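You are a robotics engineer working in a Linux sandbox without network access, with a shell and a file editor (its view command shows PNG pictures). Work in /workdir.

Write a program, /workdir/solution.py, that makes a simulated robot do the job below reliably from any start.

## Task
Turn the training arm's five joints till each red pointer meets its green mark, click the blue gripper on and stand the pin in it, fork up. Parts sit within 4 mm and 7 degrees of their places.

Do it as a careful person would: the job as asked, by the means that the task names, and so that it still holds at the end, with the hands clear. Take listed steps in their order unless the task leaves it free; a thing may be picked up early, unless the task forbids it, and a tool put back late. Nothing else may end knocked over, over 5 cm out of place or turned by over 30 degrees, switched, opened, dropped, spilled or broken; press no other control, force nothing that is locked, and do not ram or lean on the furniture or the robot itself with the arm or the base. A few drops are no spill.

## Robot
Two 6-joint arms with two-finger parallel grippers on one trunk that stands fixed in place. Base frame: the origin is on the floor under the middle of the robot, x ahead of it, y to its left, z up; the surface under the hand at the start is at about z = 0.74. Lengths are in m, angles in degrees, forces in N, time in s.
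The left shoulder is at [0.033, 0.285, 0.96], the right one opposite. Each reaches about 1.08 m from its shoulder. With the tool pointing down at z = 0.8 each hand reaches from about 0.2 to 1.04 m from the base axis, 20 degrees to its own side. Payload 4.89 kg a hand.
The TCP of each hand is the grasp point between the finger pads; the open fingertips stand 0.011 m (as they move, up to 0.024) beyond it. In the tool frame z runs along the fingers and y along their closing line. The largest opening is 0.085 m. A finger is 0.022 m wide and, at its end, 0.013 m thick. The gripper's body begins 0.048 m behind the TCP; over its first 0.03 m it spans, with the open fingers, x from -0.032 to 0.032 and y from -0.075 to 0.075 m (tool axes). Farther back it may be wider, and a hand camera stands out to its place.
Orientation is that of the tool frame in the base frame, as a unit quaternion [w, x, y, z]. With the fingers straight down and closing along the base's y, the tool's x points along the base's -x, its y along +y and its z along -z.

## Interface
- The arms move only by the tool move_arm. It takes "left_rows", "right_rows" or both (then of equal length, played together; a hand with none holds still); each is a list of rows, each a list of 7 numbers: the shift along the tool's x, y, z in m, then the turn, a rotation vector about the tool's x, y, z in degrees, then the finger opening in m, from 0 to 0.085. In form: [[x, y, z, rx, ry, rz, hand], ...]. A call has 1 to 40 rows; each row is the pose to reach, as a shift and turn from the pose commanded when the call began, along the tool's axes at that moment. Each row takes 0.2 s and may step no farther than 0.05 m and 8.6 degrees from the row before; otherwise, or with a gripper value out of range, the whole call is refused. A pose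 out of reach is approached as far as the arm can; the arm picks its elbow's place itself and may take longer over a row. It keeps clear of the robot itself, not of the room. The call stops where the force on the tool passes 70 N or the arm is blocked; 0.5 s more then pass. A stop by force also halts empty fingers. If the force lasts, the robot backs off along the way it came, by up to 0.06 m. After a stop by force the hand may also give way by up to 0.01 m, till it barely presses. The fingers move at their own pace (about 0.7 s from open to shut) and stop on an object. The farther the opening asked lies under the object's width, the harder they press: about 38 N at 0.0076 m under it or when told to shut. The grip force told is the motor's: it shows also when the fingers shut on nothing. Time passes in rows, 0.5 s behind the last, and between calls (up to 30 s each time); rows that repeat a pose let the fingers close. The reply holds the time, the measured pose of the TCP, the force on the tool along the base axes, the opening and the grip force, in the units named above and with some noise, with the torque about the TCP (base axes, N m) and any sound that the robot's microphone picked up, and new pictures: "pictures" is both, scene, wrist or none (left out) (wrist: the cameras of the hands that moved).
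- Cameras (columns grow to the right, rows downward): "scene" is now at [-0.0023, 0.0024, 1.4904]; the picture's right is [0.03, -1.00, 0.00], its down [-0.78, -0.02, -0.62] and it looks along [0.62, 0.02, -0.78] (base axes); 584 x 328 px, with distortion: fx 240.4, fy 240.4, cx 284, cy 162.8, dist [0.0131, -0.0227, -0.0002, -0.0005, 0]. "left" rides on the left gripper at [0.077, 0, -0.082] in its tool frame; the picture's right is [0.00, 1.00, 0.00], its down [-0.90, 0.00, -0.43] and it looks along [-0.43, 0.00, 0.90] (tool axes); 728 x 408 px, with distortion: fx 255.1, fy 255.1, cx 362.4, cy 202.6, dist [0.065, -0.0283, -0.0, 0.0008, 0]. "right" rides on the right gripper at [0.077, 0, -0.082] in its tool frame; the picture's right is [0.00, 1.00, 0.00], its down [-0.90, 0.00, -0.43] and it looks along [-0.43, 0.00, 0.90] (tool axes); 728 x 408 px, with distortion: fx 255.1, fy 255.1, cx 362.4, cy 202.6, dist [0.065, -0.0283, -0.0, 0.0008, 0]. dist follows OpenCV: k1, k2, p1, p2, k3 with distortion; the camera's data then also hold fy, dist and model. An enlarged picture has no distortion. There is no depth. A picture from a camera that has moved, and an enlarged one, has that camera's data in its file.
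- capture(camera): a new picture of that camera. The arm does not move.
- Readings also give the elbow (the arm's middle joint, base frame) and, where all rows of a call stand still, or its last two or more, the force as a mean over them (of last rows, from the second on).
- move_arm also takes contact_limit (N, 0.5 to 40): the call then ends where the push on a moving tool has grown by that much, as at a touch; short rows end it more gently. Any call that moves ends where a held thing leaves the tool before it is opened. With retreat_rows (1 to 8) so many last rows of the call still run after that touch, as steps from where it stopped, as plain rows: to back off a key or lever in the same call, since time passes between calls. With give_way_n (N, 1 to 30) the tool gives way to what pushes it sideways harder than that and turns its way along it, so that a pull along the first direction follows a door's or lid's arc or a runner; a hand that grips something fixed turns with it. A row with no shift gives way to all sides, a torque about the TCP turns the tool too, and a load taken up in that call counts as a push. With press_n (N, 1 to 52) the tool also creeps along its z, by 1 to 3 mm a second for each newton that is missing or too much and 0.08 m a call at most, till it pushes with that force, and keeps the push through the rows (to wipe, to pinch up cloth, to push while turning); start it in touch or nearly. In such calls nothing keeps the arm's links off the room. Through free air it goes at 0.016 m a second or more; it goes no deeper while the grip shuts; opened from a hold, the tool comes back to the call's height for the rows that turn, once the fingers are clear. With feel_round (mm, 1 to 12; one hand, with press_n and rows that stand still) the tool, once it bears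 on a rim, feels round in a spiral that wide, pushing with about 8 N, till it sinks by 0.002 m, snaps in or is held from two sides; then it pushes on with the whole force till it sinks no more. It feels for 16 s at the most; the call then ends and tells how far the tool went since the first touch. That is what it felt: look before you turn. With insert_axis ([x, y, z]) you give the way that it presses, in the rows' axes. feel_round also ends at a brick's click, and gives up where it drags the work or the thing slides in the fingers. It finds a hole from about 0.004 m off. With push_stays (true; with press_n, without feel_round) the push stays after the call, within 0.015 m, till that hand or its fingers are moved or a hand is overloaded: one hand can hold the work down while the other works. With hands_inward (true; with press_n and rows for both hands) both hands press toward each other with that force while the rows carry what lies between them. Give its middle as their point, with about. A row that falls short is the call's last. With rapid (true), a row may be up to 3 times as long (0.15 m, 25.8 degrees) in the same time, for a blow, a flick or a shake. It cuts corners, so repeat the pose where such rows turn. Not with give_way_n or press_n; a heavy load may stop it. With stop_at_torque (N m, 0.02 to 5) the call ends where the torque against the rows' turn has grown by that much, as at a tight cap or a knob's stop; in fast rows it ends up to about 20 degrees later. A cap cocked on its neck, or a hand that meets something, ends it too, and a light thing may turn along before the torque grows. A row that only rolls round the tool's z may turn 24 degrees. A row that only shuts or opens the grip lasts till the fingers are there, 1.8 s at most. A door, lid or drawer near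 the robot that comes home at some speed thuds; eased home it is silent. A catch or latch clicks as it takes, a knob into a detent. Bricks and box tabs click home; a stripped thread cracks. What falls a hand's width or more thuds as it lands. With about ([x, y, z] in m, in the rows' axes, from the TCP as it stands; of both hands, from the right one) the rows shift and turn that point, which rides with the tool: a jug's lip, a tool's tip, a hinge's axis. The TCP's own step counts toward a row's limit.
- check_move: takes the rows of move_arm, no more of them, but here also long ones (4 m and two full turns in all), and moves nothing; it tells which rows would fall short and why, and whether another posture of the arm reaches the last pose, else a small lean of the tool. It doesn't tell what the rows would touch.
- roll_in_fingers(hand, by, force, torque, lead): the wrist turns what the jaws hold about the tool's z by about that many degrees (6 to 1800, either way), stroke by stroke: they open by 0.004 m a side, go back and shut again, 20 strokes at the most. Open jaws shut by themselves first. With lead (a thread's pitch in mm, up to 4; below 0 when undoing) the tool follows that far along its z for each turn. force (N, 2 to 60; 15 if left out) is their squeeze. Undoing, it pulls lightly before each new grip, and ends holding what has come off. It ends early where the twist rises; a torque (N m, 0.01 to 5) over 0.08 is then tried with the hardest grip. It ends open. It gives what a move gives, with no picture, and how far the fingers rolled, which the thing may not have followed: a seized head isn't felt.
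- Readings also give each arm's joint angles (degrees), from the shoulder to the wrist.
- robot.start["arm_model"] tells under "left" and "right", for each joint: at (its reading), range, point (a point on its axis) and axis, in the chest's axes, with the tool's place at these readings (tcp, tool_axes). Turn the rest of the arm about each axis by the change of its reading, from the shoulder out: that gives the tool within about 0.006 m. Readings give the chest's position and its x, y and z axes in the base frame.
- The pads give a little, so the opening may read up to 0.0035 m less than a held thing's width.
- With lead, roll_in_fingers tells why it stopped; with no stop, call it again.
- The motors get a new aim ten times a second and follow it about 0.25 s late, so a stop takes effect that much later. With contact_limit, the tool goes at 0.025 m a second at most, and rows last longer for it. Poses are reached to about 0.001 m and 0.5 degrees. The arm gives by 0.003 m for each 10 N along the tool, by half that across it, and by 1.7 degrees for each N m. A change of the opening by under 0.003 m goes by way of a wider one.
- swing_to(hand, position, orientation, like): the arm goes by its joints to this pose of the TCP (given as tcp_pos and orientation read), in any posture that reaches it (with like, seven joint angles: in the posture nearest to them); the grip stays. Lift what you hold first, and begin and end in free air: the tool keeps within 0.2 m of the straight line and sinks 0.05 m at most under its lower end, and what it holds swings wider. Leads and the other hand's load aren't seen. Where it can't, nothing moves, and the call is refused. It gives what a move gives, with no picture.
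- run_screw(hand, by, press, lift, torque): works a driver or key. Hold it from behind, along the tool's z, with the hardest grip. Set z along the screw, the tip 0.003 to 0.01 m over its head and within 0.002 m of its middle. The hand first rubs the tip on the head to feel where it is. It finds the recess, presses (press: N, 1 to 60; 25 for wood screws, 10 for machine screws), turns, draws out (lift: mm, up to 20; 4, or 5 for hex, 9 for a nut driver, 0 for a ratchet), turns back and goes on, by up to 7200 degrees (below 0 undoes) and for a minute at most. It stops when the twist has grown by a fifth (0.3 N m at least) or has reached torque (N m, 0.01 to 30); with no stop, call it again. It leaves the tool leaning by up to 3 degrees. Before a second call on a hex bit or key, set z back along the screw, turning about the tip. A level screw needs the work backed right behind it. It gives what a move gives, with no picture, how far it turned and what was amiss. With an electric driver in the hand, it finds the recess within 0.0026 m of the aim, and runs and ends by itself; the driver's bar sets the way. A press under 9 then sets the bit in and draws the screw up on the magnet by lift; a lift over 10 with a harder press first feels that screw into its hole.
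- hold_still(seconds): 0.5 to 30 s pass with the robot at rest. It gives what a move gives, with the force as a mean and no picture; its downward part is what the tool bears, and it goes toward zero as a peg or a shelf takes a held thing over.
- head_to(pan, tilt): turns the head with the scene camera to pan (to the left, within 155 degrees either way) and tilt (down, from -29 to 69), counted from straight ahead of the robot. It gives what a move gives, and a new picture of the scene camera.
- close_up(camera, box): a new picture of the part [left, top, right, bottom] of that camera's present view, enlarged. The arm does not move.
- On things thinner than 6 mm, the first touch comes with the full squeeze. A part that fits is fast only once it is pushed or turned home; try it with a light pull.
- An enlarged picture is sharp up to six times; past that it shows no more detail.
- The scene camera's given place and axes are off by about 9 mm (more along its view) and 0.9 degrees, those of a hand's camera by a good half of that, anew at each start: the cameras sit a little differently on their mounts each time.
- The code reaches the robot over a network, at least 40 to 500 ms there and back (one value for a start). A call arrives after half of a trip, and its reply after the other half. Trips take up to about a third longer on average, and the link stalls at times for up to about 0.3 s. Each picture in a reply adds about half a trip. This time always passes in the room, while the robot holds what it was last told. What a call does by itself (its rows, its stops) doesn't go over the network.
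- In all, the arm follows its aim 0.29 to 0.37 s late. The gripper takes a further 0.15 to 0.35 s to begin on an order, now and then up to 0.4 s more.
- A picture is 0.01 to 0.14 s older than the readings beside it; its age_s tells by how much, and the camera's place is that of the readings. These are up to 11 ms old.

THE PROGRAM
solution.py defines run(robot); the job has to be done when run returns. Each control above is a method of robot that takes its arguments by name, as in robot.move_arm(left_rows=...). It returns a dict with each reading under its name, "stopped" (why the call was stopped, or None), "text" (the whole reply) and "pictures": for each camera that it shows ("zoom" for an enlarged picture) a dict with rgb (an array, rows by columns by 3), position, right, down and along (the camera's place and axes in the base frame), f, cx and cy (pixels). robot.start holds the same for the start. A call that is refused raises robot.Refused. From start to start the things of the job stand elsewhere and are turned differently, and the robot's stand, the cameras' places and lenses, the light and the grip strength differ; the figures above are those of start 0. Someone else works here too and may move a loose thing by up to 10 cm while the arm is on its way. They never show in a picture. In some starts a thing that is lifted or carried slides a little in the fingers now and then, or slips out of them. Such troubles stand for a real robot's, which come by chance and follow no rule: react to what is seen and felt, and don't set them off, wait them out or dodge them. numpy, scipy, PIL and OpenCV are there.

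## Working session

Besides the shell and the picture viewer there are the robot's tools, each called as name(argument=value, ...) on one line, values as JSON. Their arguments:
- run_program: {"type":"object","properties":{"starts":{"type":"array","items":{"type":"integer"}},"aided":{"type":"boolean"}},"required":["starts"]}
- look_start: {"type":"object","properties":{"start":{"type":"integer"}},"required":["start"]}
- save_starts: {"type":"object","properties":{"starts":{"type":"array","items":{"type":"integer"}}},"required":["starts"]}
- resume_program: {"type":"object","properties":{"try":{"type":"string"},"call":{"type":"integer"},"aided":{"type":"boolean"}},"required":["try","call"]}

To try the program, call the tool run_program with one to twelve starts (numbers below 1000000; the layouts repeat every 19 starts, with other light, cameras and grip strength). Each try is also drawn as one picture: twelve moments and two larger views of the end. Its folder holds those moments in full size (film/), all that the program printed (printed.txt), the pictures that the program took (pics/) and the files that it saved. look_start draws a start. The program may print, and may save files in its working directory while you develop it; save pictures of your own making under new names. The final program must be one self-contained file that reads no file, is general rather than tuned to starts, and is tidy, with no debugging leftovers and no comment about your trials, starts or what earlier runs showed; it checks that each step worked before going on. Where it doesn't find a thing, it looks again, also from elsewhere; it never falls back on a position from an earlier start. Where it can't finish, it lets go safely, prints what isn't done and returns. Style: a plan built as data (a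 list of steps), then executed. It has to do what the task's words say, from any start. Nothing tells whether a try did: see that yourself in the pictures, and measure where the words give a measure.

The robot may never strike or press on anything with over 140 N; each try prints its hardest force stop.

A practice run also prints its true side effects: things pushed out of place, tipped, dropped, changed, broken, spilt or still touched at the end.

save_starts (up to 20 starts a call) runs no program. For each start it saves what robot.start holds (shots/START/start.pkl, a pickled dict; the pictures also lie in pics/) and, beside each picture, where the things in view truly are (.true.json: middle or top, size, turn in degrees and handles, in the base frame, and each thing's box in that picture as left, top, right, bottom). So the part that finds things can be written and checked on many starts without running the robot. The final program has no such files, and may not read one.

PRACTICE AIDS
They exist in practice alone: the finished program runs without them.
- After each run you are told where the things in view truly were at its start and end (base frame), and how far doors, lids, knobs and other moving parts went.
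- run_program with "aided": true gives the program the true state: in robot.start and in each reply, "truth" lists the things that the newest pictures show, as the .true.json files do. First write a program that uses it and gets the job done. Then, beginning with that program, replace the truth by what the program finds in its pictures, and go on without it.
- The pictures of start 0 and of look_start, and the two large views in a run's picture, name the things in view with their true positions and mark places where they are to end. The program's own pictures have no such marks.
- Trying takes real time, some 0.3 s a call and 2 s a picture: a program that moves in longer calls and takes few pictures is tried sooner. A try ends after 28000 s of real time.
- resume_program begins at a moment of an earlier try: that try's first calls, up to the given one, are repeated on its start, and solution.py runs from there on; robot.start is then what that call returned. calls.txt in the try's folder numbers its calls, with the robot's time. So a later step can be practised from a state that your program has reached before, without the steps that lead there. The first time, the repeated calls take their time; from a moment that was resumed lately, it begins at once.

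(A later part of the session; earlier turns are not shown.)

View /workdir/pics/m0.png

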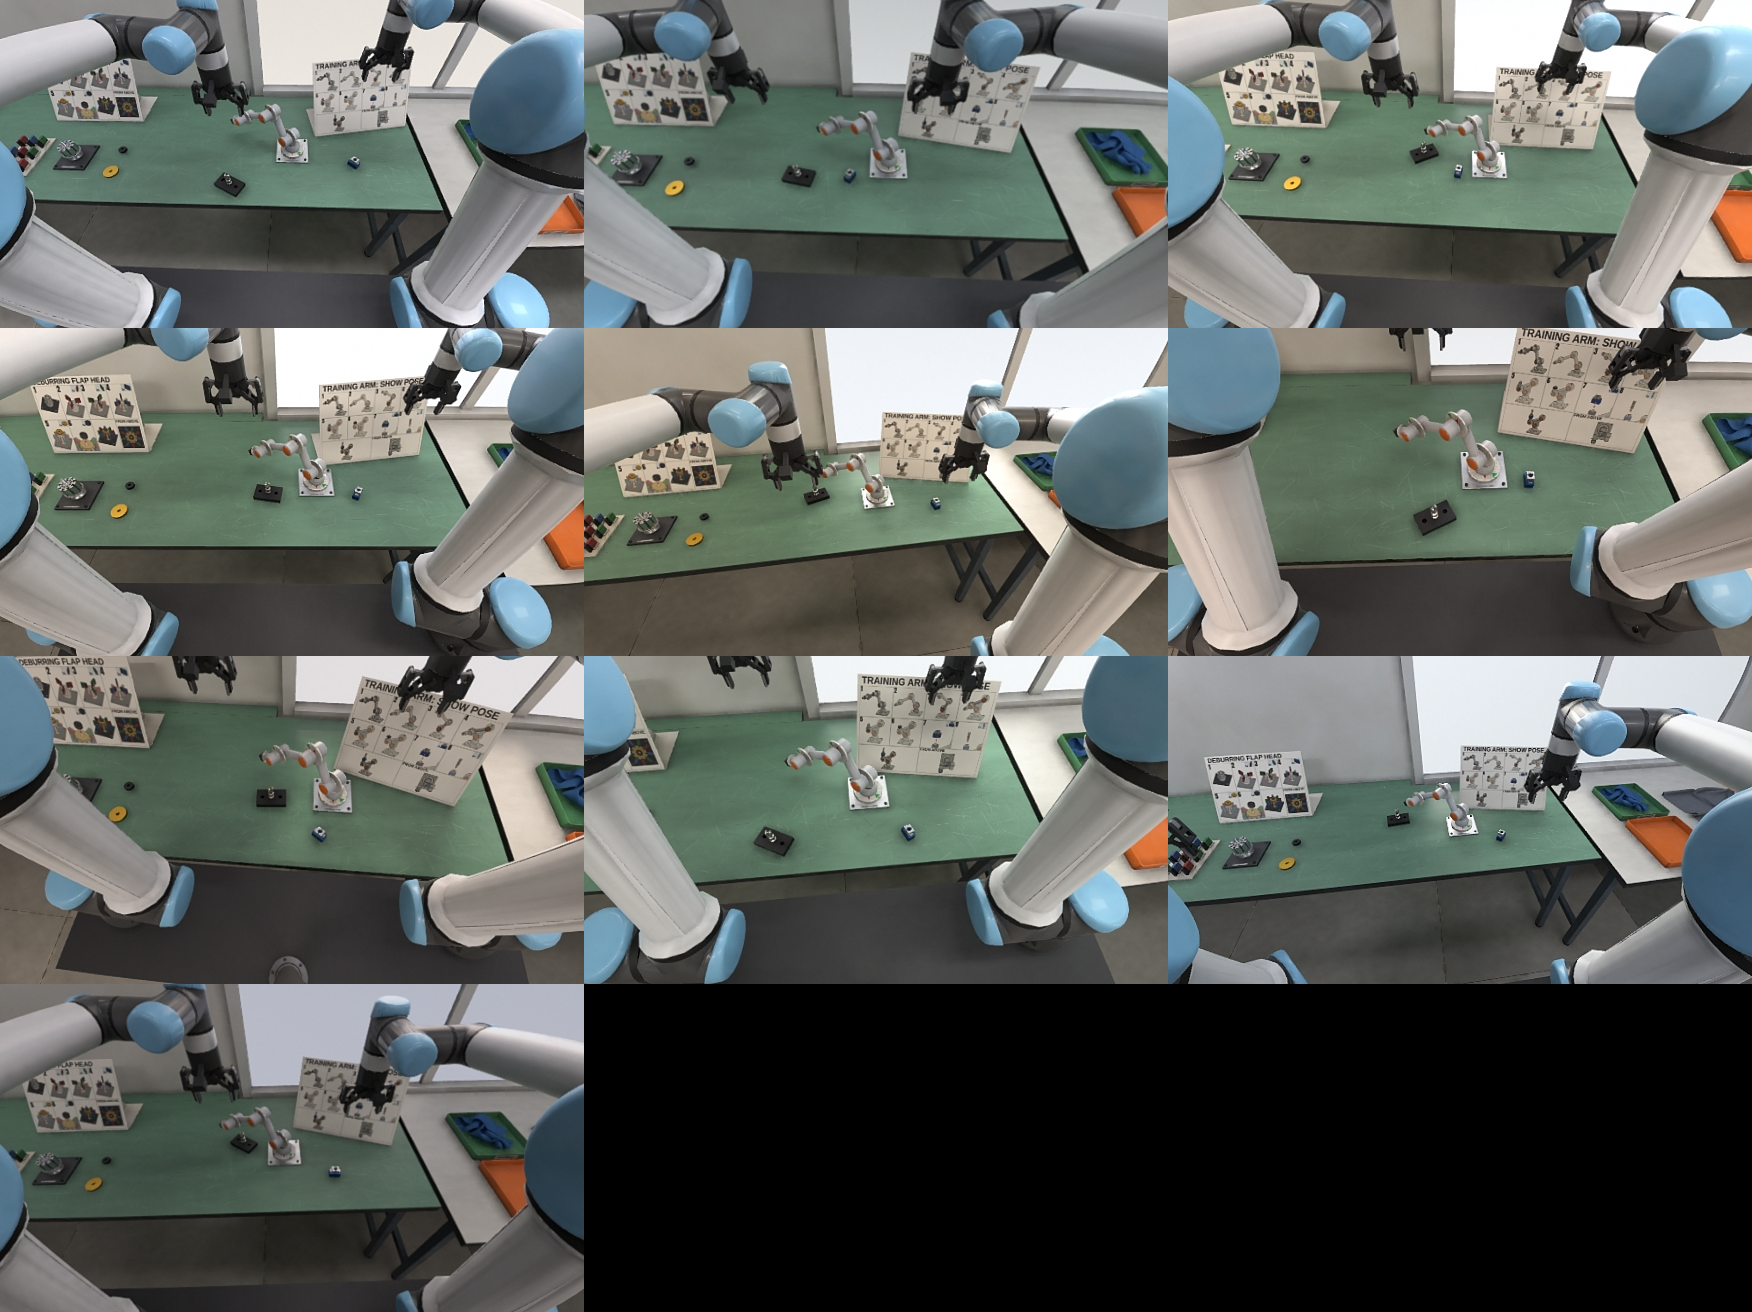

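```bash
cd /workdir; mkdir -p dev; cat > dev/base.py <<'E'
import numpy as np, cv2, json, pickle
from scipy.spatial.transform import Rotation as Rot

def unit(v):
    v=np.asarray(v,float); return v/np.linalg.norm(v)
def qmat(q):
    return Rot.from_quat([q[1],q[2],q[3],q[0]]).as_matrix()
def mquat(R):
    x,y,z,w=Rot.from_matrix(R).as_quat(); return [float(w),float(x),float(y),float(z)]
def frame(z,y):
    z=unit(z); y=np.asarray(y,float); y=unit(y-z*(y@z)); return np.column_stack([np.cross(y,z),y,z])
def rot(axis,deg):
    return Rot.from_rotvec(unit(axis)*np.radians(deg)).as_matrix()
DOWN=frame([0,0,-1],[0,1,0])
CAM_P=np.array([0.077,0,-0.082]); CAM_A=unit([-0.431,0,0.902])
def project(pic,P):
    d=np.asarray(P,float)-pic['position']
    return np.array([pic['cx']+pic['f']*(d@pic['right'])/(d@pic['along']),pic['cy']+pic['f']*(d@pic['down'])/(d@pic['along'])])
class Bot:
    def __init__(s,robot):
        s.r=robot; s.last=robot.start; s.n=0
        s.p={h:np.array(robot.start[h+'_tcp_pos']) for h in('left','right')}
        s.R={h:qmat(robot.start[h+'_orientation']) for h in('left','right')}
        s.w={h:0.085 for h in('left','right')}
    def meas(s,h):
        return np.array(s.last[h+'_tcp_pos']),qmat(s.last[h+'_orientation'])
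    def rows(s,h,poses,w):
        p,R=s.p[h],s.R[h]
        return [[*map(float,R.T@(q-p)),*map(float,np.degrees(Rot.from_matrix(R.T@Q).as_rotvec())),float(w)] for q,Q in poses]
    def play(s,h,poses,w=None,**k):
        w=s.w[h] if w is None else w
        for i in range(0,len(poses),40):
            ch=poses[i:i+40]
            s.last=s.r.move_arm(**{h+'_rows':s.rows(h,ch,w)},**k)
            s.w[h]=w
            if s.last['stopped']:
                print('stopped',s.last['stopped']); s.p[h],s.R[h]=s.meas(h); return s.last
            s.p[h],s.R[h]=ch[-1]
        return s.last
    def go(s,h,p,R=None,w=None,step=0.04,deg=8,**k):
        p=np.asarray(p,float); R=s.R[h] if R is None else R
        rv=Rot.from_matrix(s.R[h].T@R).as_rotvec()
        n=int(max(1,np.ceil(np.linalg.norm(p-s.p[h])/step),np.ceil(np.degrees(np.linalg.norm(rv))/deg)))
        poses=[(s.p[h]+(p-s.p[h])*i/n,s.R[h]@Rot.from_rotvec(rv*i/n).as_matrix()) for i in range(1,n+1)]
        r=s.play(h,poses,w,**k)
        q,Q=s.meas(h)
        e=np.linalg.norm(q-p)
        if e>0.003: print('off by',h,round(e,4),r['text'][-300:])
        return r
    def look(s,h,target,R,dist):
        cam=np.asarray(target,float)-R@CAM_A*dist
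        return s.go(h,cam-R@CAM_P,R)
    def zoom(s,cam,target,half,name=None):
        pic=s.r.capture(camera=cam)['pictures'][cam]
        u=project(pic,target); d=(np.asarray(target)-pic['position'])@pic['along']; k=pic['f']*half/d
        H,W=pic['rgb'].shape[:2]
        box=[int(max(0,u[0]-k*W/H)),int(max(0,u[1]-k)),int(min(W,u[0]+k*W/H)),int(min(H,u[1]+k))]
        z=s.r.close_up(camera=cam,box=box)
        print('zoom',cam,box,z['pictures']['zoom']['rgb'].shape,z['pictures']['zoom']['f'])
        return z['pictures']['zoom']
E
cat > dev/e1.py <<'E'
def run(robot):
    b=Bot(robot)
    print(json.dumps(robot.start['truth'])[:3000])
    b.go('left',[0.45,0.45,1.1])
    b.go('right',[0.5,-0.55,1.1])
    r=robot.head_to(pan=-18,tilt=36)
    print(r['text'])
    b.zoom('scene',[0.86,-0.298,0.88],0.15)
    R=rot([0,1,0],-45)@DOWN
    R=frame([0.7,0,-0.7],[0,-1,0])
    print(robot.check_move(right_rows=b.rows('right',[(np.array([0.6,-0.3,1.0]),R)],0.085))['text'])
    R=frame([0.5,0,-0.7],[0,1,0])
    b.look('right',[0.86,-0.298,0.88],R,0.3)
    b.zoom('right',[0.86,-0.298,0.88],0.15)
    for dy in(-0.1,0.1):
        for dz in (-0.07,0.0,0.07):
            b.zoom('right',[0.86+dz*0.5,-0.298+dy,0.88+dz],0.06)
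E
cat dev/base.py dev/e1.py > solution.py
```

```text
(no output)
```

run_program(starts=[0], aided=true)

```text
start 0: the program ran to its end; ended at 12 s after 21 calls; force stops 0; side effects: none; picture: runs/003_start0/film.png
truly, at the start (base frame, m): sample clevis pin middle [0.475, 0.222, 0.778], turned -94.0 degrees; blue gripper middle [0.587, -0.254, 0.759], turned -133.0 degrees; training arm forearm middle [0.677, 0.128, 0.908], turned to -60.0 degrees (shut -60.0, open 0.0); training arm wrist middle [0.69, 0.196, 0.875], turned to 120.0 degrees (shut 120.0, open 0.0); training arm upper link middle [0.647, 0.041, 0.888], turned to 60.0 degrees (shut 60.0, open 0.0); training arm flange middle [0.717, 0.222, 0.854], turned to 90.0 degrees (shut 90.0, open 0.0); black pin block middle [0.475, 0.222, 0.749], turned -118.0 degrees; leaflet middle [0.872, -0.298, 0.873], turned -79.0 degrees; training arm turret middle [0.654, -0.009, 0.807], turned to -45.0 degrees (shut -45.0, open 0.0)
truly, at the end (base frame, m): sample clevis pin middle [0.475, 0.222, 0.778], turned -94.0 degrees; blue gripper middle [0.587, -0.254, 0.759], turned -133.0 degrees; leaflet middle [0.872, -0.298, 0.873], turned -79.0 degrees; training arm turret middle [0.654, -0.009, 0.807], turned to -45.0 degrees (shut -45.0, open 0.0); training arm upper link middle [0.647, 0.041, 0.888], turned to 60.0 degrees (shut 60.0, open 0.0); training arm wrist middle [0.69, 0.196, 0.875], turned to 120.0 degrees (shut 120.0, open 0.0); black pin block middle [0.475, 0.222, 0.749], turned -118.0 degrees; training arm flange middle [0.717, 0.222, 0.854], turned to 90.0 degrees (shut 90.0, open 0.0); training arm forearm middle [0.677, 0.128, 0.908], turned to -60.0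 degrees (shut -60.0, open 0.0); gold cover disc middle [0.525, 0.7, 0.744], turned -90.0 degrees
truly, parts that move: training arm forearm turns from -60 (shut) to 0 (open) degrees: -60 at the start, -60 to -60 on the way, -60 at the end; training arm wrist turns from 120 (shut) to 0 (open) degrees: 120 at the start, 120 to 120 on the way, 120 at the end; training arm upper link turns from 60 (shut) to 0 (open) degrees: 60 at the start, 60 to 60 on the way, 60 at the end; training arm flange turns from 90 (shut) to 0 (open) degrees: 90 at the start, 90 to 90 on the way, 90 at the end; training arm turret turns from -45 (shut) to 0 (open) degrees: -45 at the start, -45 to -45 on the way, -45 at the end
[-60.0, 0.0]}, {"name": "training arm wrist", "centre": [0.69, 0.196, 0.875], "handles": [[0.698, 0.203, 0.869]], "moves": "turns", "axis": [-0.71, 0.71, 0.0], "pivot": [0.686, 0.191, 0.879], "now": 120.0, "shut_open": [120.0, 0.0]}, {"name": "training arm upper link", "centre": [0.647, 0.041, 0.888], "handles": [[0.648, 0.04, 0.887]], "moves": "turns", "axis": [-0.71, 0.71, 0.0], "pivot": [0.627, 0.019, 0.835], "now": 60.0, "shut_open": [60.0, 0.0]}, {"name": "training arm flange", "centre": [0.717, 0.222, 0.854], "handles": [[0.717, 0.222, 0.853]], "moves": "turns", "axis": [0.61, 0.61, -0.5], "pivot": [0.708, 0.213, 0.861], "now": 90.0, "shut_open": [90.0, 0.0]}, {"name": "black pin block", "centre": [0.475, 0.222, 0.749], "size": [0.1, 0.06, 0.018], "yaw": -118.0, "tilt": 0, "foot_top_z": [0.74, 0.758]}, {"name": "leaflet", "centre": [0.872, -0.298, 0.873], "size": [0.42, 0.193, 0.265], "yaw": -79.0, "tilt": 0, "foot_top_z": [0.74, 1.005]}, {"name": "training arm turret", "centre": [0.654, -0.009, 0.807], "handles": [[0.655, -0.01, 0.835]], "moves": "turns", "axis":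 [0.0, 0.0, 1.0], "pivot": [0.655, -0.01, 0.762], "now": -45.0, "shut_open": [-45.0, 0.0]}]
t: 6.0
left_tcp_pos: [0.4496, 0.4488, 1.1002]
left_orientation: [0.0, 0.0, 1.0, 0.0]
left_contact_force: [0.0, 0.4, 0.0]
left_moment: [-0.02, -0.01, -0.01]
left_width: 0.0851
left_grip_force: 0.1
left_joint angles: [-24.3, -17.0, 0.0, 110.6, 93.6, 90.0, -24.3]
left_elbow: [-0.0497, 0.3624, 1.3663]
right_tcp_pos: [0.4998, -0.5502, 1.0982]
right_orientation: [0.0, 0.0, 1.0, 0.0]
right_contact_force: [0.5, 0.3, -0.4]
right_moment: [-0.01, 0.0, 0.0]
right_width: 0.0851
right_grip_force: 0.1
right_joint angles: [-33.5, -6.9, 0.0, 103.0, 96.1, 90.0, -33.5]
right_elbow: [0.0198, -0.3895, 1.3818]
chest position: [0.0001, -0.0002, 0.9601]
chest axes: [[1.0, 0.0, 0.0], [0.0, 1.0, 0.0], [0.0, 0.0, 1.0]]
head pan, tilt: [-18.0, 36.0]
zoom scene [223, 127, 340, 193] (327, 584, 3) 1192.9
right hand would fall short: row 1 (row 1: joint 6 at its end (1 is at the shoulder); short by 0.008 m and 6.0 degrees; another posture of the arm reaches the last pose)
zoom right [135, 75, 589, 330] (409, 728, 3) 414.7
zoom right [189, 87, 368, 187] (409, 728, 3) 1052.8
zoom right [187, 151, 368, 253] (409, 728, 3) 1025.2
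zoom right [185, 218, 368, 321] (409, 728, 3) 1023.0
zoom right [357, 86, 536, 187] (409, 728, 3) 1042.7
zoom right [356, 151, 538, 253] (409, 728, 3) 1025.2
zoom right [356, 218, 540, 321] (409, 728, 3) 1023.0
```

```bash
cd /workdir; ls -R runs/003_start0 | head -70; cat runs/003_start0/calls.txt | head -30; cat runs/003_start0/pics/*zoom*.json | head -c 1000
```

```text
runs/003_start0:
calls.txt
film
film.png
pics
printed.txt
solution.py

runs/003_start0/film:
00_0s.png
01_0s.png
02_6s.png
03_6s.png
04_6s.png
05_6s.png
06_6s.png
07_11s.png
08_11s.png
09_11s.png
10_12s.png
11_12s.png

runs/003_start0/pics:
000_left.json
000_left.png
000_right.json
000_right.png
000_scene.json
000_scene.png
003_scene.json
003_scene.png
004_scene.json
004_scene.png
005_zoom.json
005_zoom.png
008_right.json
008_right.png
009_zoom.json
009_zoom.png
010_right.json
010_right.png
011_zoom.json
011_zoom.png
012_right.json
012_right.png
013_zoom.json
013_zoom.png
014_right.json
014_right.png
015_zoom.json
015_zoom.png
016_right.json
016_right.png
017_zoom.json
017_zoom.png
018_right.json
018_right.png
020_zoom.json
020_zoom.png
021_right.json
021_right.png
022_zoom.json
022_zoom.png
1 2.1 s move_arm
2 4.7 s move_arm
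3 6.0 s head_to
4 6.2 s capture
5 6.4 s close_up
6 6.6 s check_move
7 9.1 s move_arm
8 9.2 s capture
9 9.4 s close_up
10 9.6 s capture
11 9.8 s close_up
12 10.0 s capture
13 10.2 s close_up
14 10.4 s capture
15 10.6 s close_up
16 10.8 s capture
17 11.1 s close_up
18 11.2 s capture
19 11.4 s close_up
20 11.7 s capture
21 11.8 s close_up
{"position": [0.0071, -0.0303, 1.5149], "right": [-0.3095, -0.9509, 0.0], "down": [-0.5584, 0.1818, -0.8094], "along": [0.7697, -0.2506, -0.5872], "f": 1192.9, "cx": 304.2, "cy": 177.5, "age_s": 0.041}{"position": [0.5968, -0.2977, 1.0256], "right": [0.0026, 1.0, -0.0019], "down": [0.485, 0.0005, 0.8745], "along": [0.8745, -0.0032, -0.485], "f": 414.7, "cx": 365.2, "cy": 204.4, "age_s": 0.05}{"position": [0.5967, -0.2976, 1.0257], "right": [0.003, 1.0, -0.0017], "down": [0.4846, 0.0001, 0.8747], "along": [0.8747, -0.0034, -0.4846], "f": 1052.8, "cx": 702.8, "cy": 471.6, "age_s": 0.025}{"position": [0.5966, -0.2976, 1.0257], "right": [0.003, 1.0, -0.0017], "down": [0.4847, 0.0001, 0.8747], "along": [0.8747, -0.0034, -0.4847], "f": 1025.2, "cx": 697.7, "cy": 206.6, "age_s": 0.024}{"position": [0.5967, -0.2976, 1.0257], "right": [0.003, 1.0, -0.0017], "down": [0.4847, 0.0001, 0.8747], "along": [0.8747, -0.0034, -0.4847], "f": 1023.0, "cx": 700.7, "cy": -60.4, "age_s": 0.046}{"position": [
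```

```bash
cd /workdir; cat > dev/mont.py <<'E'
import sys,cv2,numpy as np
def mont(out,files,cols,rot=False,scale=1.0):
    ims=[cv2.imread(f) for f in files]
    if rot: ims=[cv2.rotate(i,cv2.ROTATE_180) for i in ims]
    H=max(i.shape[0] for i in ims);W=max(i.shape[1] for i in ims)
    ims=[cv2.copyMakeBorder(i,0,H-i.shape[0],0,W-i.shape[1],cv2.BORDER_CONSTANT) for i in ims]
    for i,f in zip(ims,files): cv2.putText(i,'/'.join(f.split('/')[-3::2])[:-4],(3,14),0,0.5,(0,255,255),1)
    while len(ims)%cols: ims.append(np.zeros_like(ims[0]))
    m=np.vstack([np.hstack(ims[i:i+cols]) for i in range(0,len(ims),cols)])
    if scale!=1: m=cv2.resize(m,None,fx=scale,fy=scale,interpolation=cv2.INTER_AREA if scale<1 else cv2.INTER_CUBIC)
    cv2.imwrite(out,m)
if __name__=='__main__':
    a=sys.argv[1:]; rot='-r' in a; a=[x for x in a if x!='-r']
    sc=[float(x[2:]) for x in a if x.startswith('-s')]; a=[x for x in a if not x.startswith('-s')]
    mont(a[0],a[2:],int(a[1]),rot,sc[0] if sc else 1)
E
P=runs/003_start0/pics; python3 dev/mont.py pics/a.png 2 -r $P/022_zoom.png $P/015_zoom.png $P/020_zoom.png $P/013_zoom.png $P/017_zoom.png $P/011_zoom.png
```

```text
(no output)
```

View /workdir/pics/a.png

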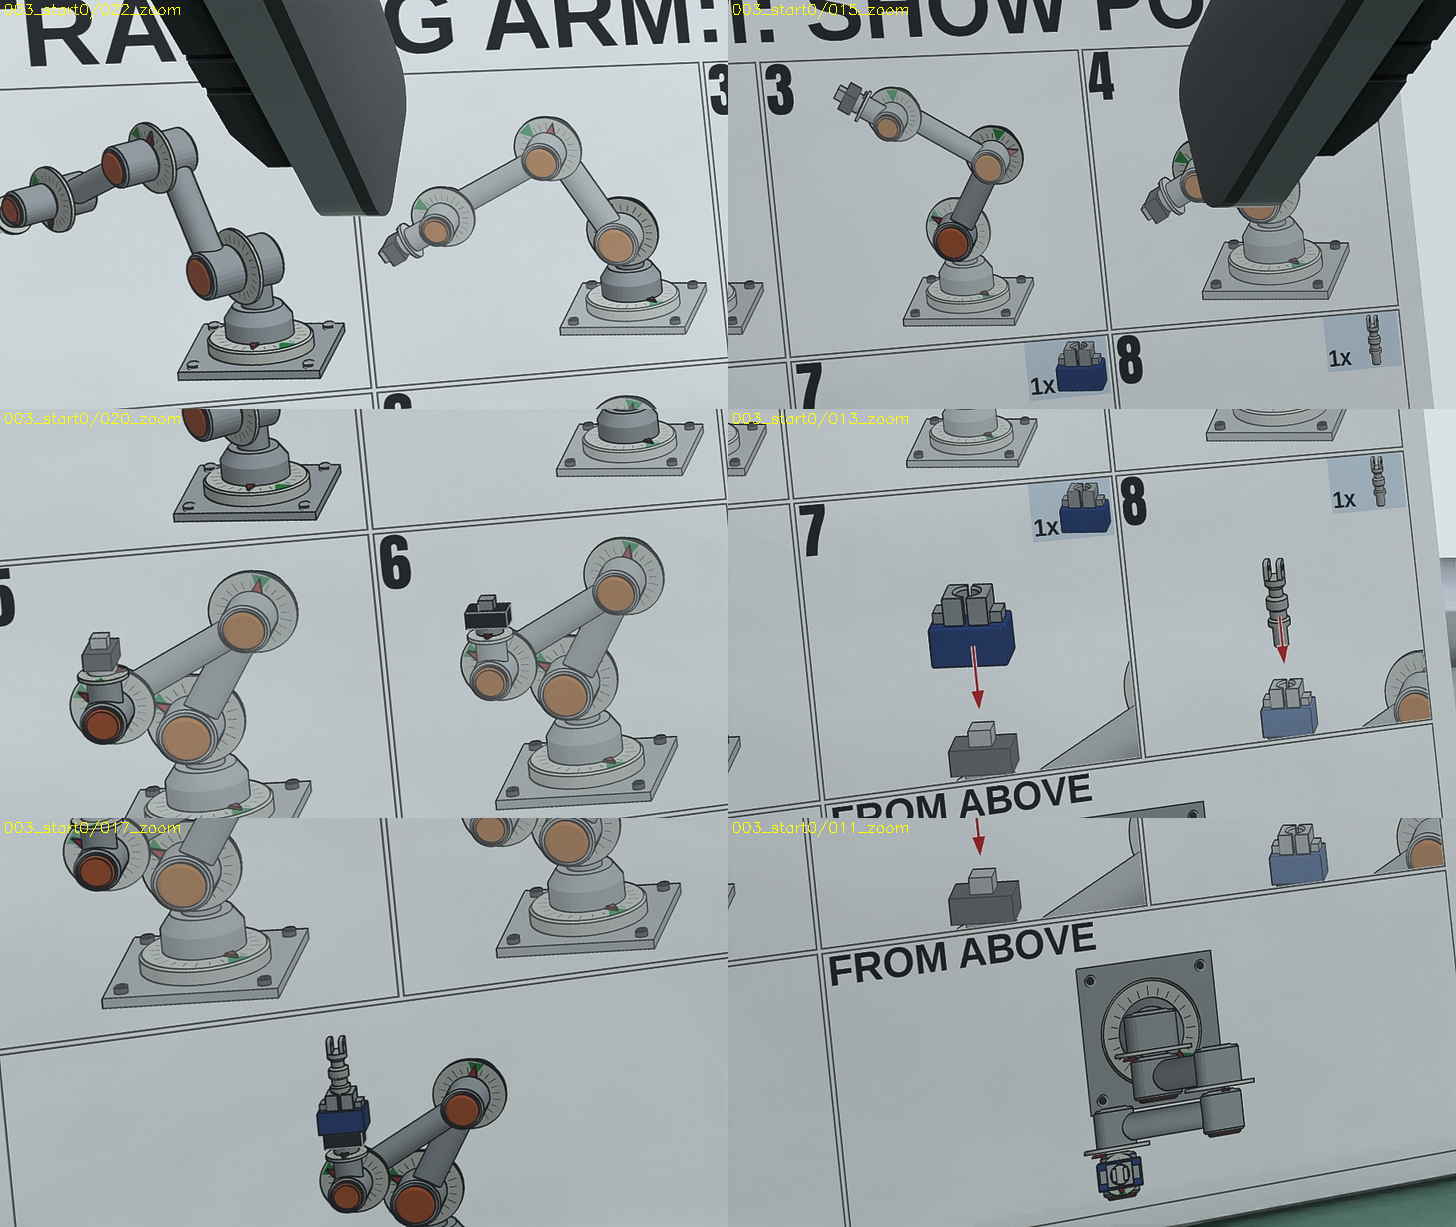

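View /workdir/runs/003_start0/film.png

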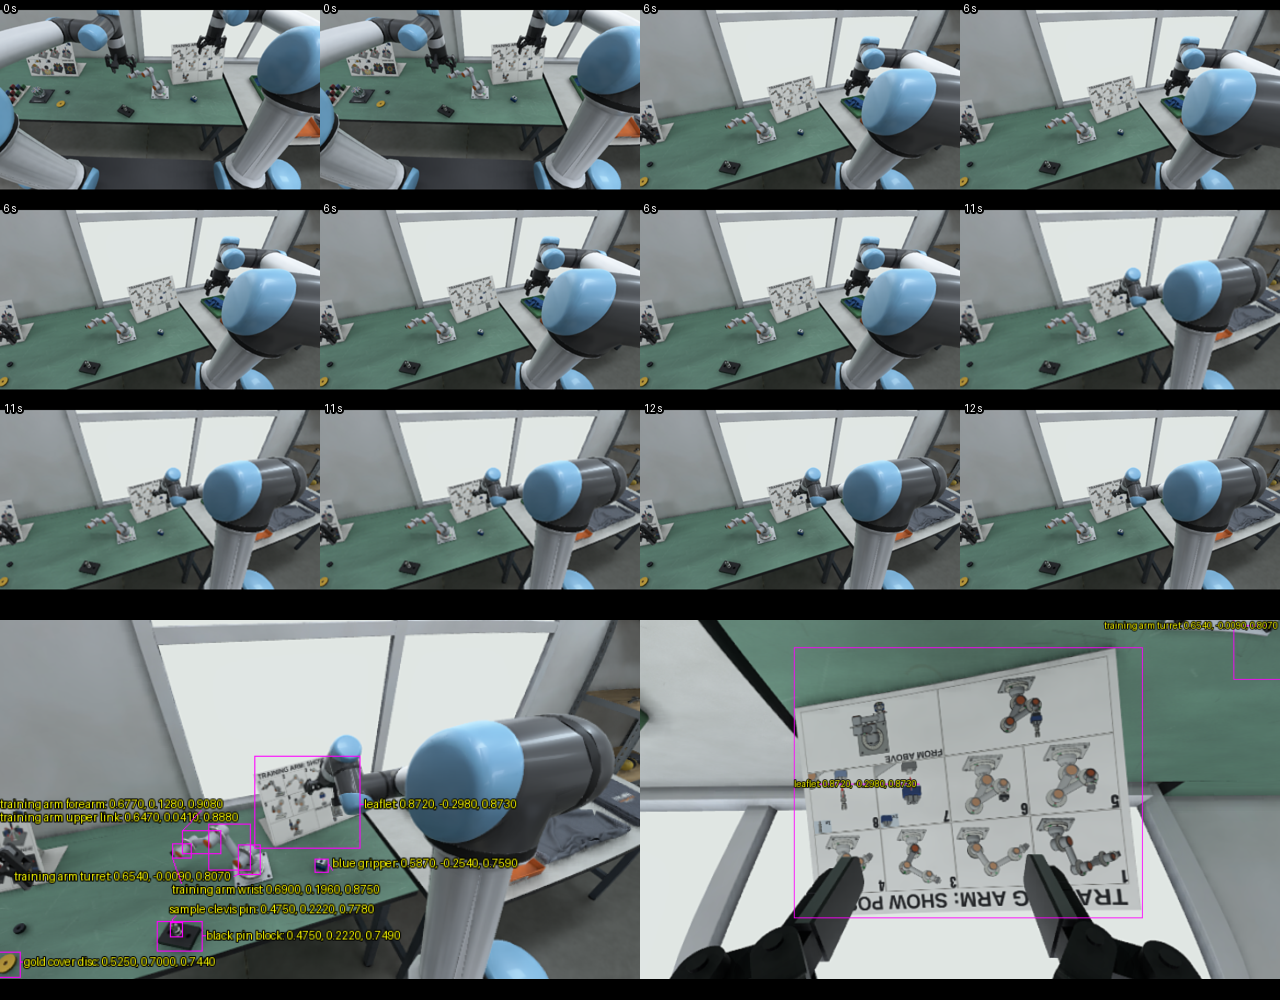

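```bash
cd /workdir; cat > dev/e2.py <<'E'
def run(robot):
    b=Bot(robot)
    T=np.array([0.655,-0.01,0.762])
    # blue gripper
    G=np.array([0.587,-0.254,0.76])
    b.look('right',G,frame([0.0,0,-1],[0,1,0]),0.17); b.zoom('right',G,0.03)
    b.look('right',G,frame([-0.431,0,-0.902],[0,1,0]),0.17); b.zoom('right',G,0.03)
    b.look('right',G,rot([0,0,1],43)@frame([0.5,0,-0.8],[0,1,0]),0.2); b.zoom('right',G,0.03)
    b.look('right',G,rot([0,0,1],-43)@frame([0.5,0,-0.8],[0,1,0]),0.2); b.zoom('right',G,0.03)
    b.go('right',[0.45,-0.45,1.05],DOWN)
    P=np.array([0.475,0.222,0.78])
    b.look('left',P,frame([-0.431,0,-0.902],[0,1,0]),0.19); b.zoom('left',P,0.04)
    b.look('left',P,rot([0,0,1],-4)@frame([0.5,0,-0.8],[0,1,0]),0.21); b.zoom('left',P,0.045)
    b.look('left',P,rot([0,0,1],-64)@frame([0.5,0,-0.8],[0,1,0]),0.21); b.zoom('left',P,0.045)
    b.go('left',[0.45,0.25,1.05],DOWN)
    # arm, along the joint axes
    C=np.array([0.66,0.09,0.86])
    b.look('left',C,rot([0,0,1],-45)@frame([0.6,0,-0.6],[0,1,0]),0.3); 
    b.zoom('left',C,0.13)
    b.zoom('left',[0.655,-0.01,0.80],0.07)
    b.zoom('left',[0.641,0.089,0.939],0.05)
    b.zoom('left',[0.70,0.205,0.87],0.05)
    b.go('left',[0.55,0.2,1.05],DOWN)
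    b.look('left',[0.68,0.09,0.86],frame([-0.431,0,-0.902],[0,1,0]),0.32); 
    b.zoom('left',[0.68,0.09,0.86],0.13)
    b.zoom('left',[0.655,-0.01,0.80],0.07)
    b.zoom('left',[0.641,0.089,0.939],0.05)
    b.zoom('left',[0.70,0.205,0.87],0.05)
    b.go('left',[0.7,0.3,1.05],DOWN)
    F=np.array([0.717,0.222,0.854])
    b.look('left',F,rot([0,0,1],-135)@frame([0.5,0,-0.8],[0,1,0]),0.2); b.zoom('left',F,0.04)
E
cat dev/base.py dev/e2.py > solution.py
```

```text
(no output)
```

run_program(starts=[0], aided=true)

```text
start 0: the program ran to its end; ended at 41 s after 46 calls; force stops 0; side effects: none; picture: runs/004_start0/film.png
truly, at the start (base frame, m): sample clevis pin middle [0.475, 0.222, 0.778], turned -94.0 degrees; blue gripper middle [0.587, -0.254, 0.759], turned -133.0 degrees; training arm forearm middle [0.677, 0.128, 0.908], turned to -60.0 degrees (shut -60.0, open 0.0); training arm wrist middle [0.69, 0.196, 0.875], turned to 120.0 degrees (shut 120.0, open 0.0); training arm upper link middle [0.647, 0.041, 0.888], turned to 60.0 degrees (shut 60.0, open 0.0); training arm flange middle [0.717, 0.222, 0.854], turned to 90.0 degrees (shut 90.0, open 0.0); black pin block middle [0.475, 0.222, 0.749], turned -118.0 degrees; leaflet middle [0.872, -0.298, 0.873], turned -79.0 degrees; training arm turret middle [0.654, -0.009, 0.807], turned to -45.0 degrees (shut -45.0, open 0.0)
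truly, at the end (base frame, m): sample clevis pin middle [0.475, 0.222, 0.778], turned -94.0 degrees; blue gripper middle [0.587, -0.254, 0.759], turned -133.0 degrees; training arm flange middle [0.717, 0.222, 0.854], turned to 90.0 degrees (shut 90.0, open 0.0); training arm wrist middle [0.69, 0.196, 0.875], turned to 120.0 degrees (shut 120.0, open 0.0); training arm forearm middle [0.677, 0.128, 0.908], turned to -60.0 degrees (shut -60.0, open 0.0); gold cover disc middle [0.525, 0.7, 0.744], turned -90.0 degrees; black pin block middle [0.475, 0.222, 0.749], turned -118.0 degrees; training arm upper link middle [0.647, 0.041, 0.888], turned to 60.0 degrees (shut 60.0, open 0.0)
truly, parts that move: training arm forearm turns from -60 (shut) to 0 (open) degrees: -60 at the start, -60 to -60 on the way, -60 at the end; training arm wrist turns from 120 (shut) to 0 (open) degrees: 120 at the start, 120 to 120 on the way, 120 at the end; training arm upper link turns from 60 (shut) to 0 (open) degrees: 60 at the start, 60 to 60 on the way, 60 at the end; training arm flange turns from 90 (shut) to 0 (open) degrees: 90 at the start, 90 to 90 on the way, 90 at the end; training arm turret turns from -45 (shut) to 0 (open) degrees: -45 at the start, -45 to -45 on the way, -45 at the end
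 [[1.0, 0.0, 0.0], [0.0, 1.0, 0.0], [0.0, 0.0, 1.0]]
head pan, tilt: [1.7, 51.3]
zoom left [264, 141, 464, 253] (409, 728, 3) 934.0
off by left 0.0311 t_joint angles: [-24.4, -15.8, 0.0, 117.0, 101.3, 89.9, -24.3]
right_elbow: [-0.0419, -0.3657, 1.3691]
left joints allow a turn about the tool's z of: [230.0, -120.0]
chest position: [0.0001, -0.0002, 0.9601]
chest axes: [[1.0, 0.0, 0.0], [0.0, 1.0, 0.0], [0.0, 0.0, 1.0]]
head pan, tilt: [1.7, 51.3]
off by left 0.0481 int angles: [-24.4, -15.8, 0.0, 117.0, 101.3, 89.9, -24.3]
right_elbow: [-0.0419, -0.3657, 1.3691]
left joints allow a turn about the tool's z of: [180.0, -170.0]
chest position: [0.0, -0.0003, 0.9601]
chest axes: [[1.0, 0.0, 0.0], [0.0, 1.0, 0.0001], [0.0, -0.0001, 1.0]]
head pan, tilt: [1.7, 51.3]
zoom left [0, 55, 424, 315] (409, 728, 3) 399.3
zoom left [0, 62, 224, 195] (409, 728, 3) 777.3
zoom left [47, 202, 263, 323] (409, 728, 3) 877.8
zoom left [235, 164, 390, 252] (409, 728, 3) 1187.2
off by left 0.0578 t_joint angles: [-24.4, -15.8, 0.0, 117.0, 101.3, 89.9, -24.3]
right_elbow: [-0.0419, -0.3657, 1.3691]
left joints allow a turn about the tool's z of: [220.0, -120.0]
chest position: [0.0001, -0.0002, 0.9601]
chest axes: [[1.0, 0.0, 0.0], [0.0, 1.0, 0.0], [0.0, 0.0, 1.0]]
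head pan, tilt: [1.7, 51.3]
off by left 0.2134 t_joint angles: [-24.4, -15.8, 0.0, 117.0, 101.3, 89.9, -24.3]
right_elbow: [-0.0419, -0.3657, 1.3691]
left joints allow a turn about the tool's z of: [210.0, -130.0]
chest position: [0.0001, -0.0002, 0.9601]
chest axes: [[1.0, 0.0, 0.0], [0.0, 1.0, 0.0], [0.0, 0.0, 1.0]]
head pan, tilt: [1.7, 51.3]
zoom left [99, 0, 466, 178] (409, 728, 3) 518.0
zoom left [178, 0, 344, 82] (409, 728, 3) 1153.3
zoom left [192, 0, 379, 57] (409, 728, 3) 1022.6
zoom left [260, 109, 406, 191] (409, 728, 3) 1280.6
off by left 0.1813 t_joint angles: [-24.4, -15.8, 0.0, 117.0, 101.3, 89.9, -24.3]
right_elbow: [-0.0419, -0.3657, 1.3691]
left joints allow a turn about the tool's z of: [200.0, -140.0]
chest position: [0.0001, -0.0002, 0.9601]
chest axes: [[1.0, 0.0, 0.0], [0.0, 1.0, 0.0], [0.0, 0.0, 1.0]]
head pan, tilt: [1.7, 51.3]
off by left 0.2202 ht_joint angles: [-24.5, -15.8, 0.0, 117.0, 101.3, 89.9, -24.3]
right_elbow: [-0.0419, -0.3657, 1.3691]
left joints allow a turn about the tool's z of: [50.0, -290.0]
chest position: [0.0001, -0.0002, 0.9601]
chest axes: [[1.0, 0.0, 0.0], [0.0, 1.0, 0.0], [0.0, 0.0, 1.0]]
head pan, tilt: [1.7, 51.3]
zoom left [357, 241, 462, 300] (409, 728, 3) 1779.7
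```

```bash
cd /workdir; P=runs/004_start0/pics; ls $P | grep zoom.png | tr '\n' ' '; head -c 2500 runs/004_start0/printed.txt; python3 dev/mont.py pics/a.png 2 -r $(ls $P/*zoom.png | head -8)
```

```text
003_zoom.png 006_zoom.png 010_zoom.png 013_zoom.png 018_zoom.png 021_zoom.png 025_zoom.png 030_zoom.png 032_zoom.png 034_zoom.png 036_zoom.png 041_zoom.png 043_zoom.png 045_zoom.png 047_zoom.png 052_zoom.png zoom right [283, 158, 444, 249] (409, 728, 3) 1148.1
zoom right [281, 158, 442, 248] (409, 728, 3) 1160.2
zoom right [294, 164, 431, 240] (409, 728, 3) 1360.7
zoom right [293, 162, 430, 239] (409, 728, 3) 1355.1
zoom left [264, 148, 455, 255] (409, 728, 3) 977.1
zoom left [264, 147, 459, 256] (409, 728, 3) 958.9
off by left 0.0534 t_joint angles: [-24.4, -15.8, 0.0, 117.0, 101.3, 89.9, -24.3]
right_elbow: [-0.0419, -0.3657, 1.3691]
left joints allow a turn about the tool's z of: [160.0, -180.0]
chest position: [0.0001, -0.0002, 0.9601]
chest axes: [[1.0, 0.0, 0.0], [0.0, 1.0, 0.0], [0.0, 0.0, 1.0]]
head pan, tilt: [1.7, 51.3]
zoom left [264, 141, 464, 253] (409, 728, 3) 934.0
off by left 0.0311 t_joint angles: [-24.4, -15.8, 0.0, 117.0, 101.3, 89.9, -24.3]
right_elbow: [-0.0419, -0.3657, 1.3691]
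left joints allow a turn about the tool's z of: [230.0, -120.0]
chest position: [0.0001, -0.0002, 0.9601]
chest axes: [[1.0, 0.0, 0.0], [0.0, 1.0, 0.0], [0.0, 0.0, 1.0]]
head pan, tilt: [1.7, 51.3]
off by left 0.0481 int angles: [-24.4, -15.8, 0.0, 117.0, 101.3, 89.9, -24.3]
right_elbow: [-0.0419, -0.3657, 1.3691]
left joints allow a turn about the tool's z of: [180.0, -170.0]
chest position: [0.0, -0.0003, 0.9601]
chest axes: [[1.0, 0.0, 0.0], [0.0, 1.0, 0.0001], [0.0, -0.0001, 1.0]]
head pan, tilt: [1.7, 51.3]
zoom left [0, 55, 424, 315] (409, 728, 3) 399.3
zoom left [0, 62, 224, 195] (409, 728, 3) 777.3
zoom left [47, 202, 263, 323] (409, 728, 3) 877.8
zoom left [235, 164, 390, 252] (409, 728, 3) 1187.2
off by left 0.0578 t_joint angles: [-24.4, -15.8, 0.0, 117.0, 101.3, 89.9, -24.3]
right_elbow: [-0.0419, -0.3657, 1.3691]
left joints allow a turn about the tool's z of: [220.0, -120.0]
chest position: [0.0001, -0.0002, 0.9601]
chest axes: [[1.0, 0.0, 0.0], [0.0, 1.0, 0.0], [0.0, 0.0, 1.0]]
head pan, tilt: [1.7, 51.3]
off by left 0.2134 t_joint angles: [-24.4, -15.8, 0.0, 117.0, 101.3, 89.9, -24.3]
right_elbow: [-0.0419, -0.3657, 1.3691]
left joints allow a turn about the tool's z of: [210.0, -130.0]
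chest position: [0.0001, -0.0002, 0.9601]
chest axes: [[1.0, 0.0, 0.0], [0.0, 1.0, 0.0], [0.0, 0.0, 1.0]]
head pan, tilt: [1.7, 51.3]
zoom left [99, 0, 466, 178] (409, 728, 3) 518.0
zoom left [178, 0, 344, 82] (409, 728, 3) 1153.3
zoom left [192, 0, 379, 57] (409, 728, 3) 1022.6
zoom left [260, 109, 406, 191] (409, 728, 3) 1280.6
off by left 0.1813 t_joint angles: [-24.4, -15.8, 0.0, 117.0, 101.3, 89.9, -24.3]
right_elbow: [-0.0419, -0.3657, 1.3691]
left joints allow
```

View /workdir/pics/a.png

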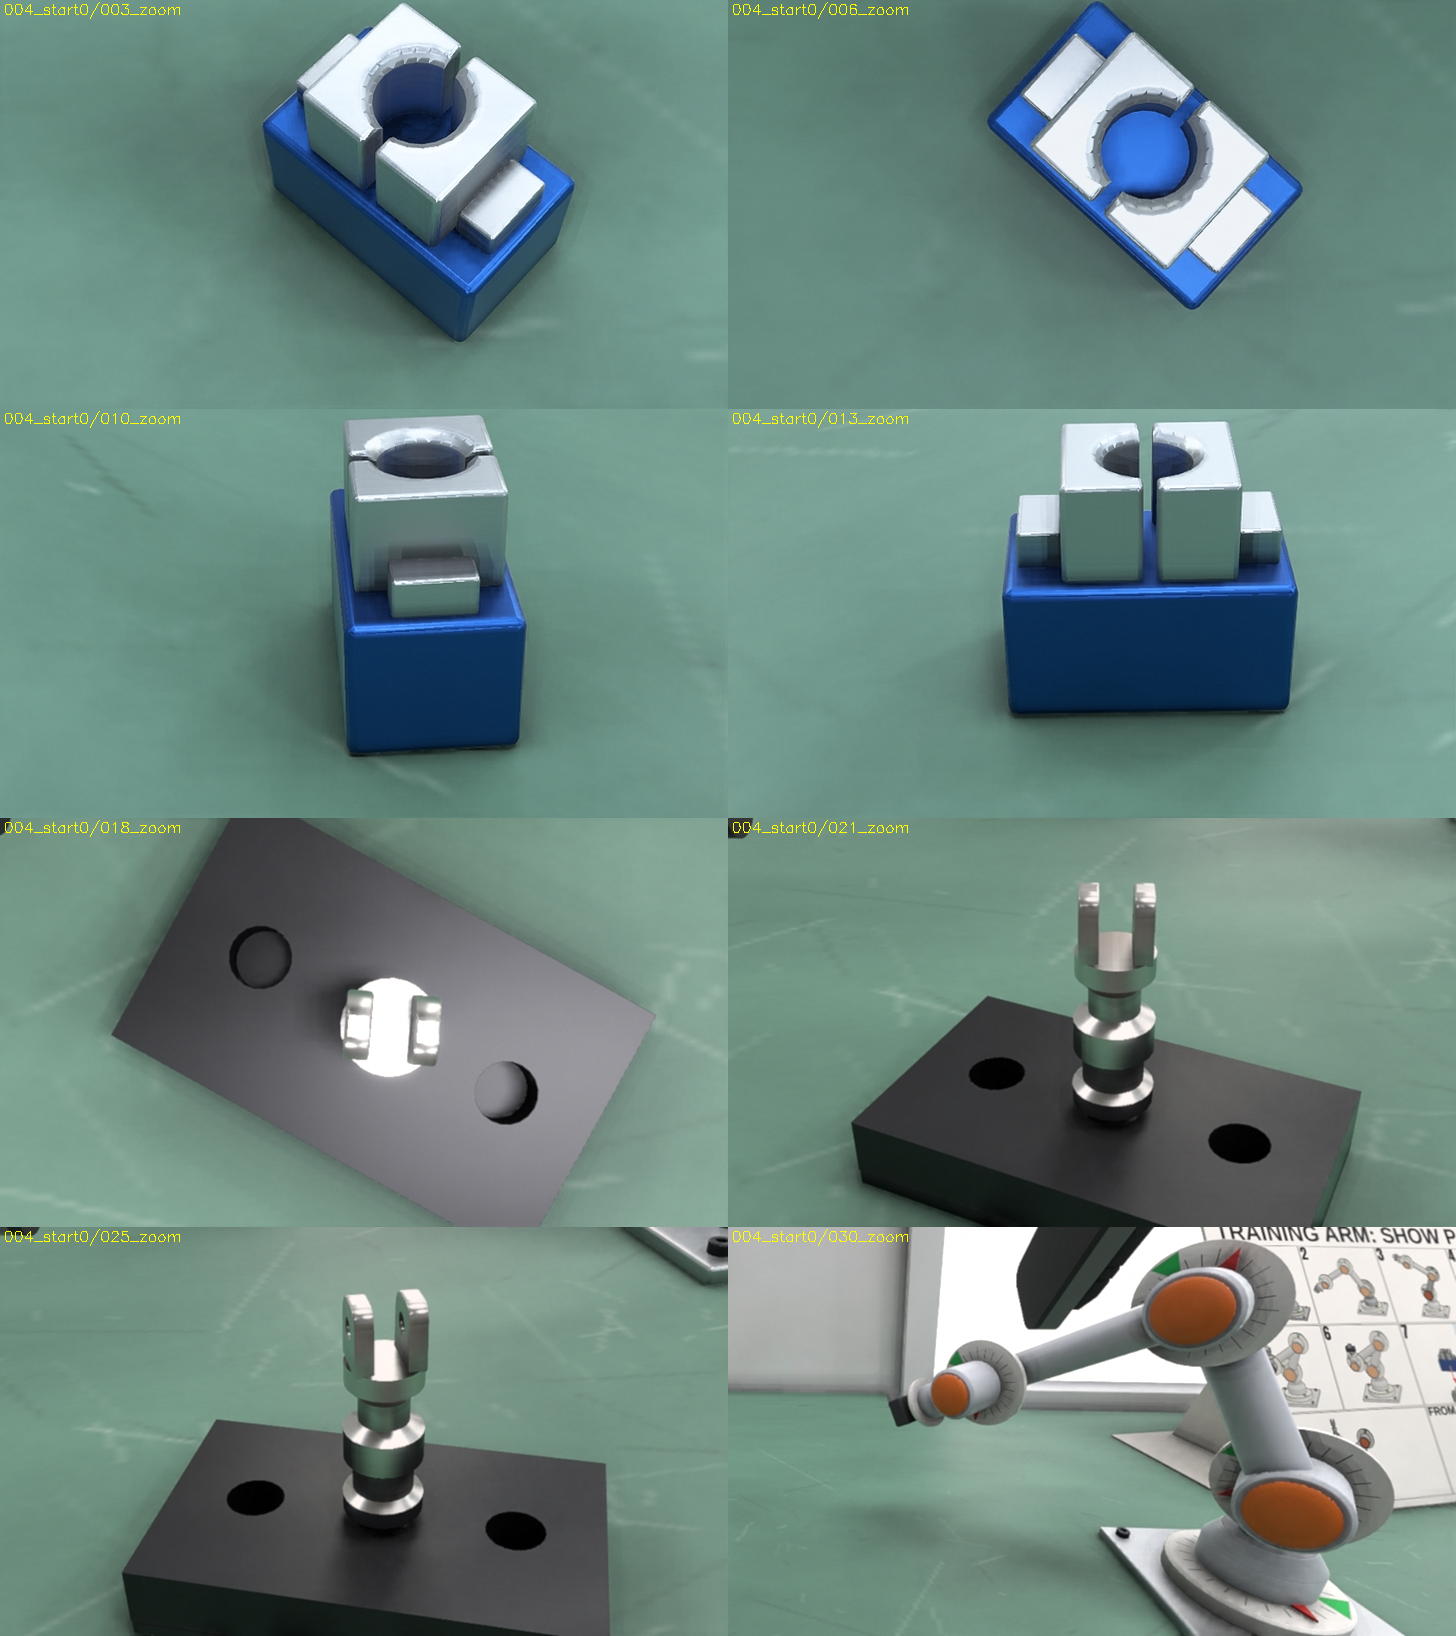

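```bash
cd /workdir; P=runs/004_start0/pics; python3 dev/mont.py pics/a.png 2 -r $(ls $P/*zoom.png | tail -8); cat > dev/kin.py <<'E'
import numpy as np, pickle
from scipy.spatial.transform import Rotation as Rot
class Kin:
    def __init__(s,start,h):
        m=start['arm_model'][h]; k=[0,1,3,4,5,6]
        s.at=np.array(m['at'])[k]; s.rng=np.array(m['range'])[k]
        c=np.array(start['chest position'])
        s.pt=np.array(m['point'])[k]+c; s.ax=np.array(m['axis'])[k]; s.ax/=np.linalg.norm(s.ax,axis=1)[:,None]
        s.tcp=np.array(m['tcp'])+c; s.R=np.array(m['tool_axes']).T
    def fk(s,q):
        R=np.eye(3); t=np.zeros(3); P=[];A=[]
        Rs=Rot.from_rotvec(s.ax*np.radians(q-s.at)[:,None]).as_matrix()
        for i in range(6):
            P.append(R@s.pt[i]+t); A.append(R@s.ax[i])
            t=t+R@(s.pt[i]-Rs[i]@s.pt[i]); R=R@Rs[i]
        return R@s.tcp+t,R@s.R,np.array(P),np.array(A)
    def ik(s,p,R,q=None,it=60):
        q=(s.at if q is None else q).copy()
        for _ in range(it):
            t,Q,P,A=s.fk(q)
            e=np.r_[p-t,0.3*Rot.from_matrix(R@Q.T).as_rotvec()]
            if np.linalg.norm(e)<1e-4: return q,True
            J=np.vstack([np.cross(A,t-P).T,0.3*A.T])
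            d=np.degrees(np.linalg.solve(J.T@J+1e-4*np.eye(6),J.T@e))
            q=np.clip(q+d*min(1,15/np.abs(d).max()),s.rng[:,0],s.rng[:,1])
        return q,False
E
cat > dev/t1.py <<'E'
import sys; sys.path.insert(0,'dev')
from base import *; from kin import *
st=pickle.load(open('shots/0/start.pkl','rb'))
K={h:Kin(st,h) for h in('left','right')}
def look(t,R,d): return np.asarray(t)-R@CAM_A*d-R@CAM_P,R
np.set_printoptions(precision=3,suppress=True)
for p,R in [look([0.475,0.222,0.78],rot([0,0,1],-64)@frame([0.5,0,-0.8],[0,1,0]),0.21),look([0.66,0.09,0.86],rot([0,0,1],-45)@frame([0.6,0,-0.6],[0,1,0]),0.3)]:
    q,ok=K['left'].ik(p,R); print(p,q,ok); print(K['left'].fk(q)[2])
E
python3 dev/t1.py
```

```text
[0.445 0.284 0.864] [-20.361  -3.17  148.234 148.575  58.173 -83.363] True
[[0.06  0.42  0.96 ]
 [0.108 0.29  0.96 ]
 [0.041 0.405 1.384]
 [0.251 0.483 1.063]
 [0.295 0.364 1.063]
 [0.412 0.351 0.984]]
[0.539 0.211 0.956] [ -7.453   2.367 139.725 173.451  55.905 -42.614] True
[[0.06  0.42  0.96 ]
 [0.078 0.283 0.96 ]
 [0.078 0.415 1.385]
 [0.317 0.446 1.075]
 [0.334 0.32  1.075]
 [0.468 0.282 1.057]]
```

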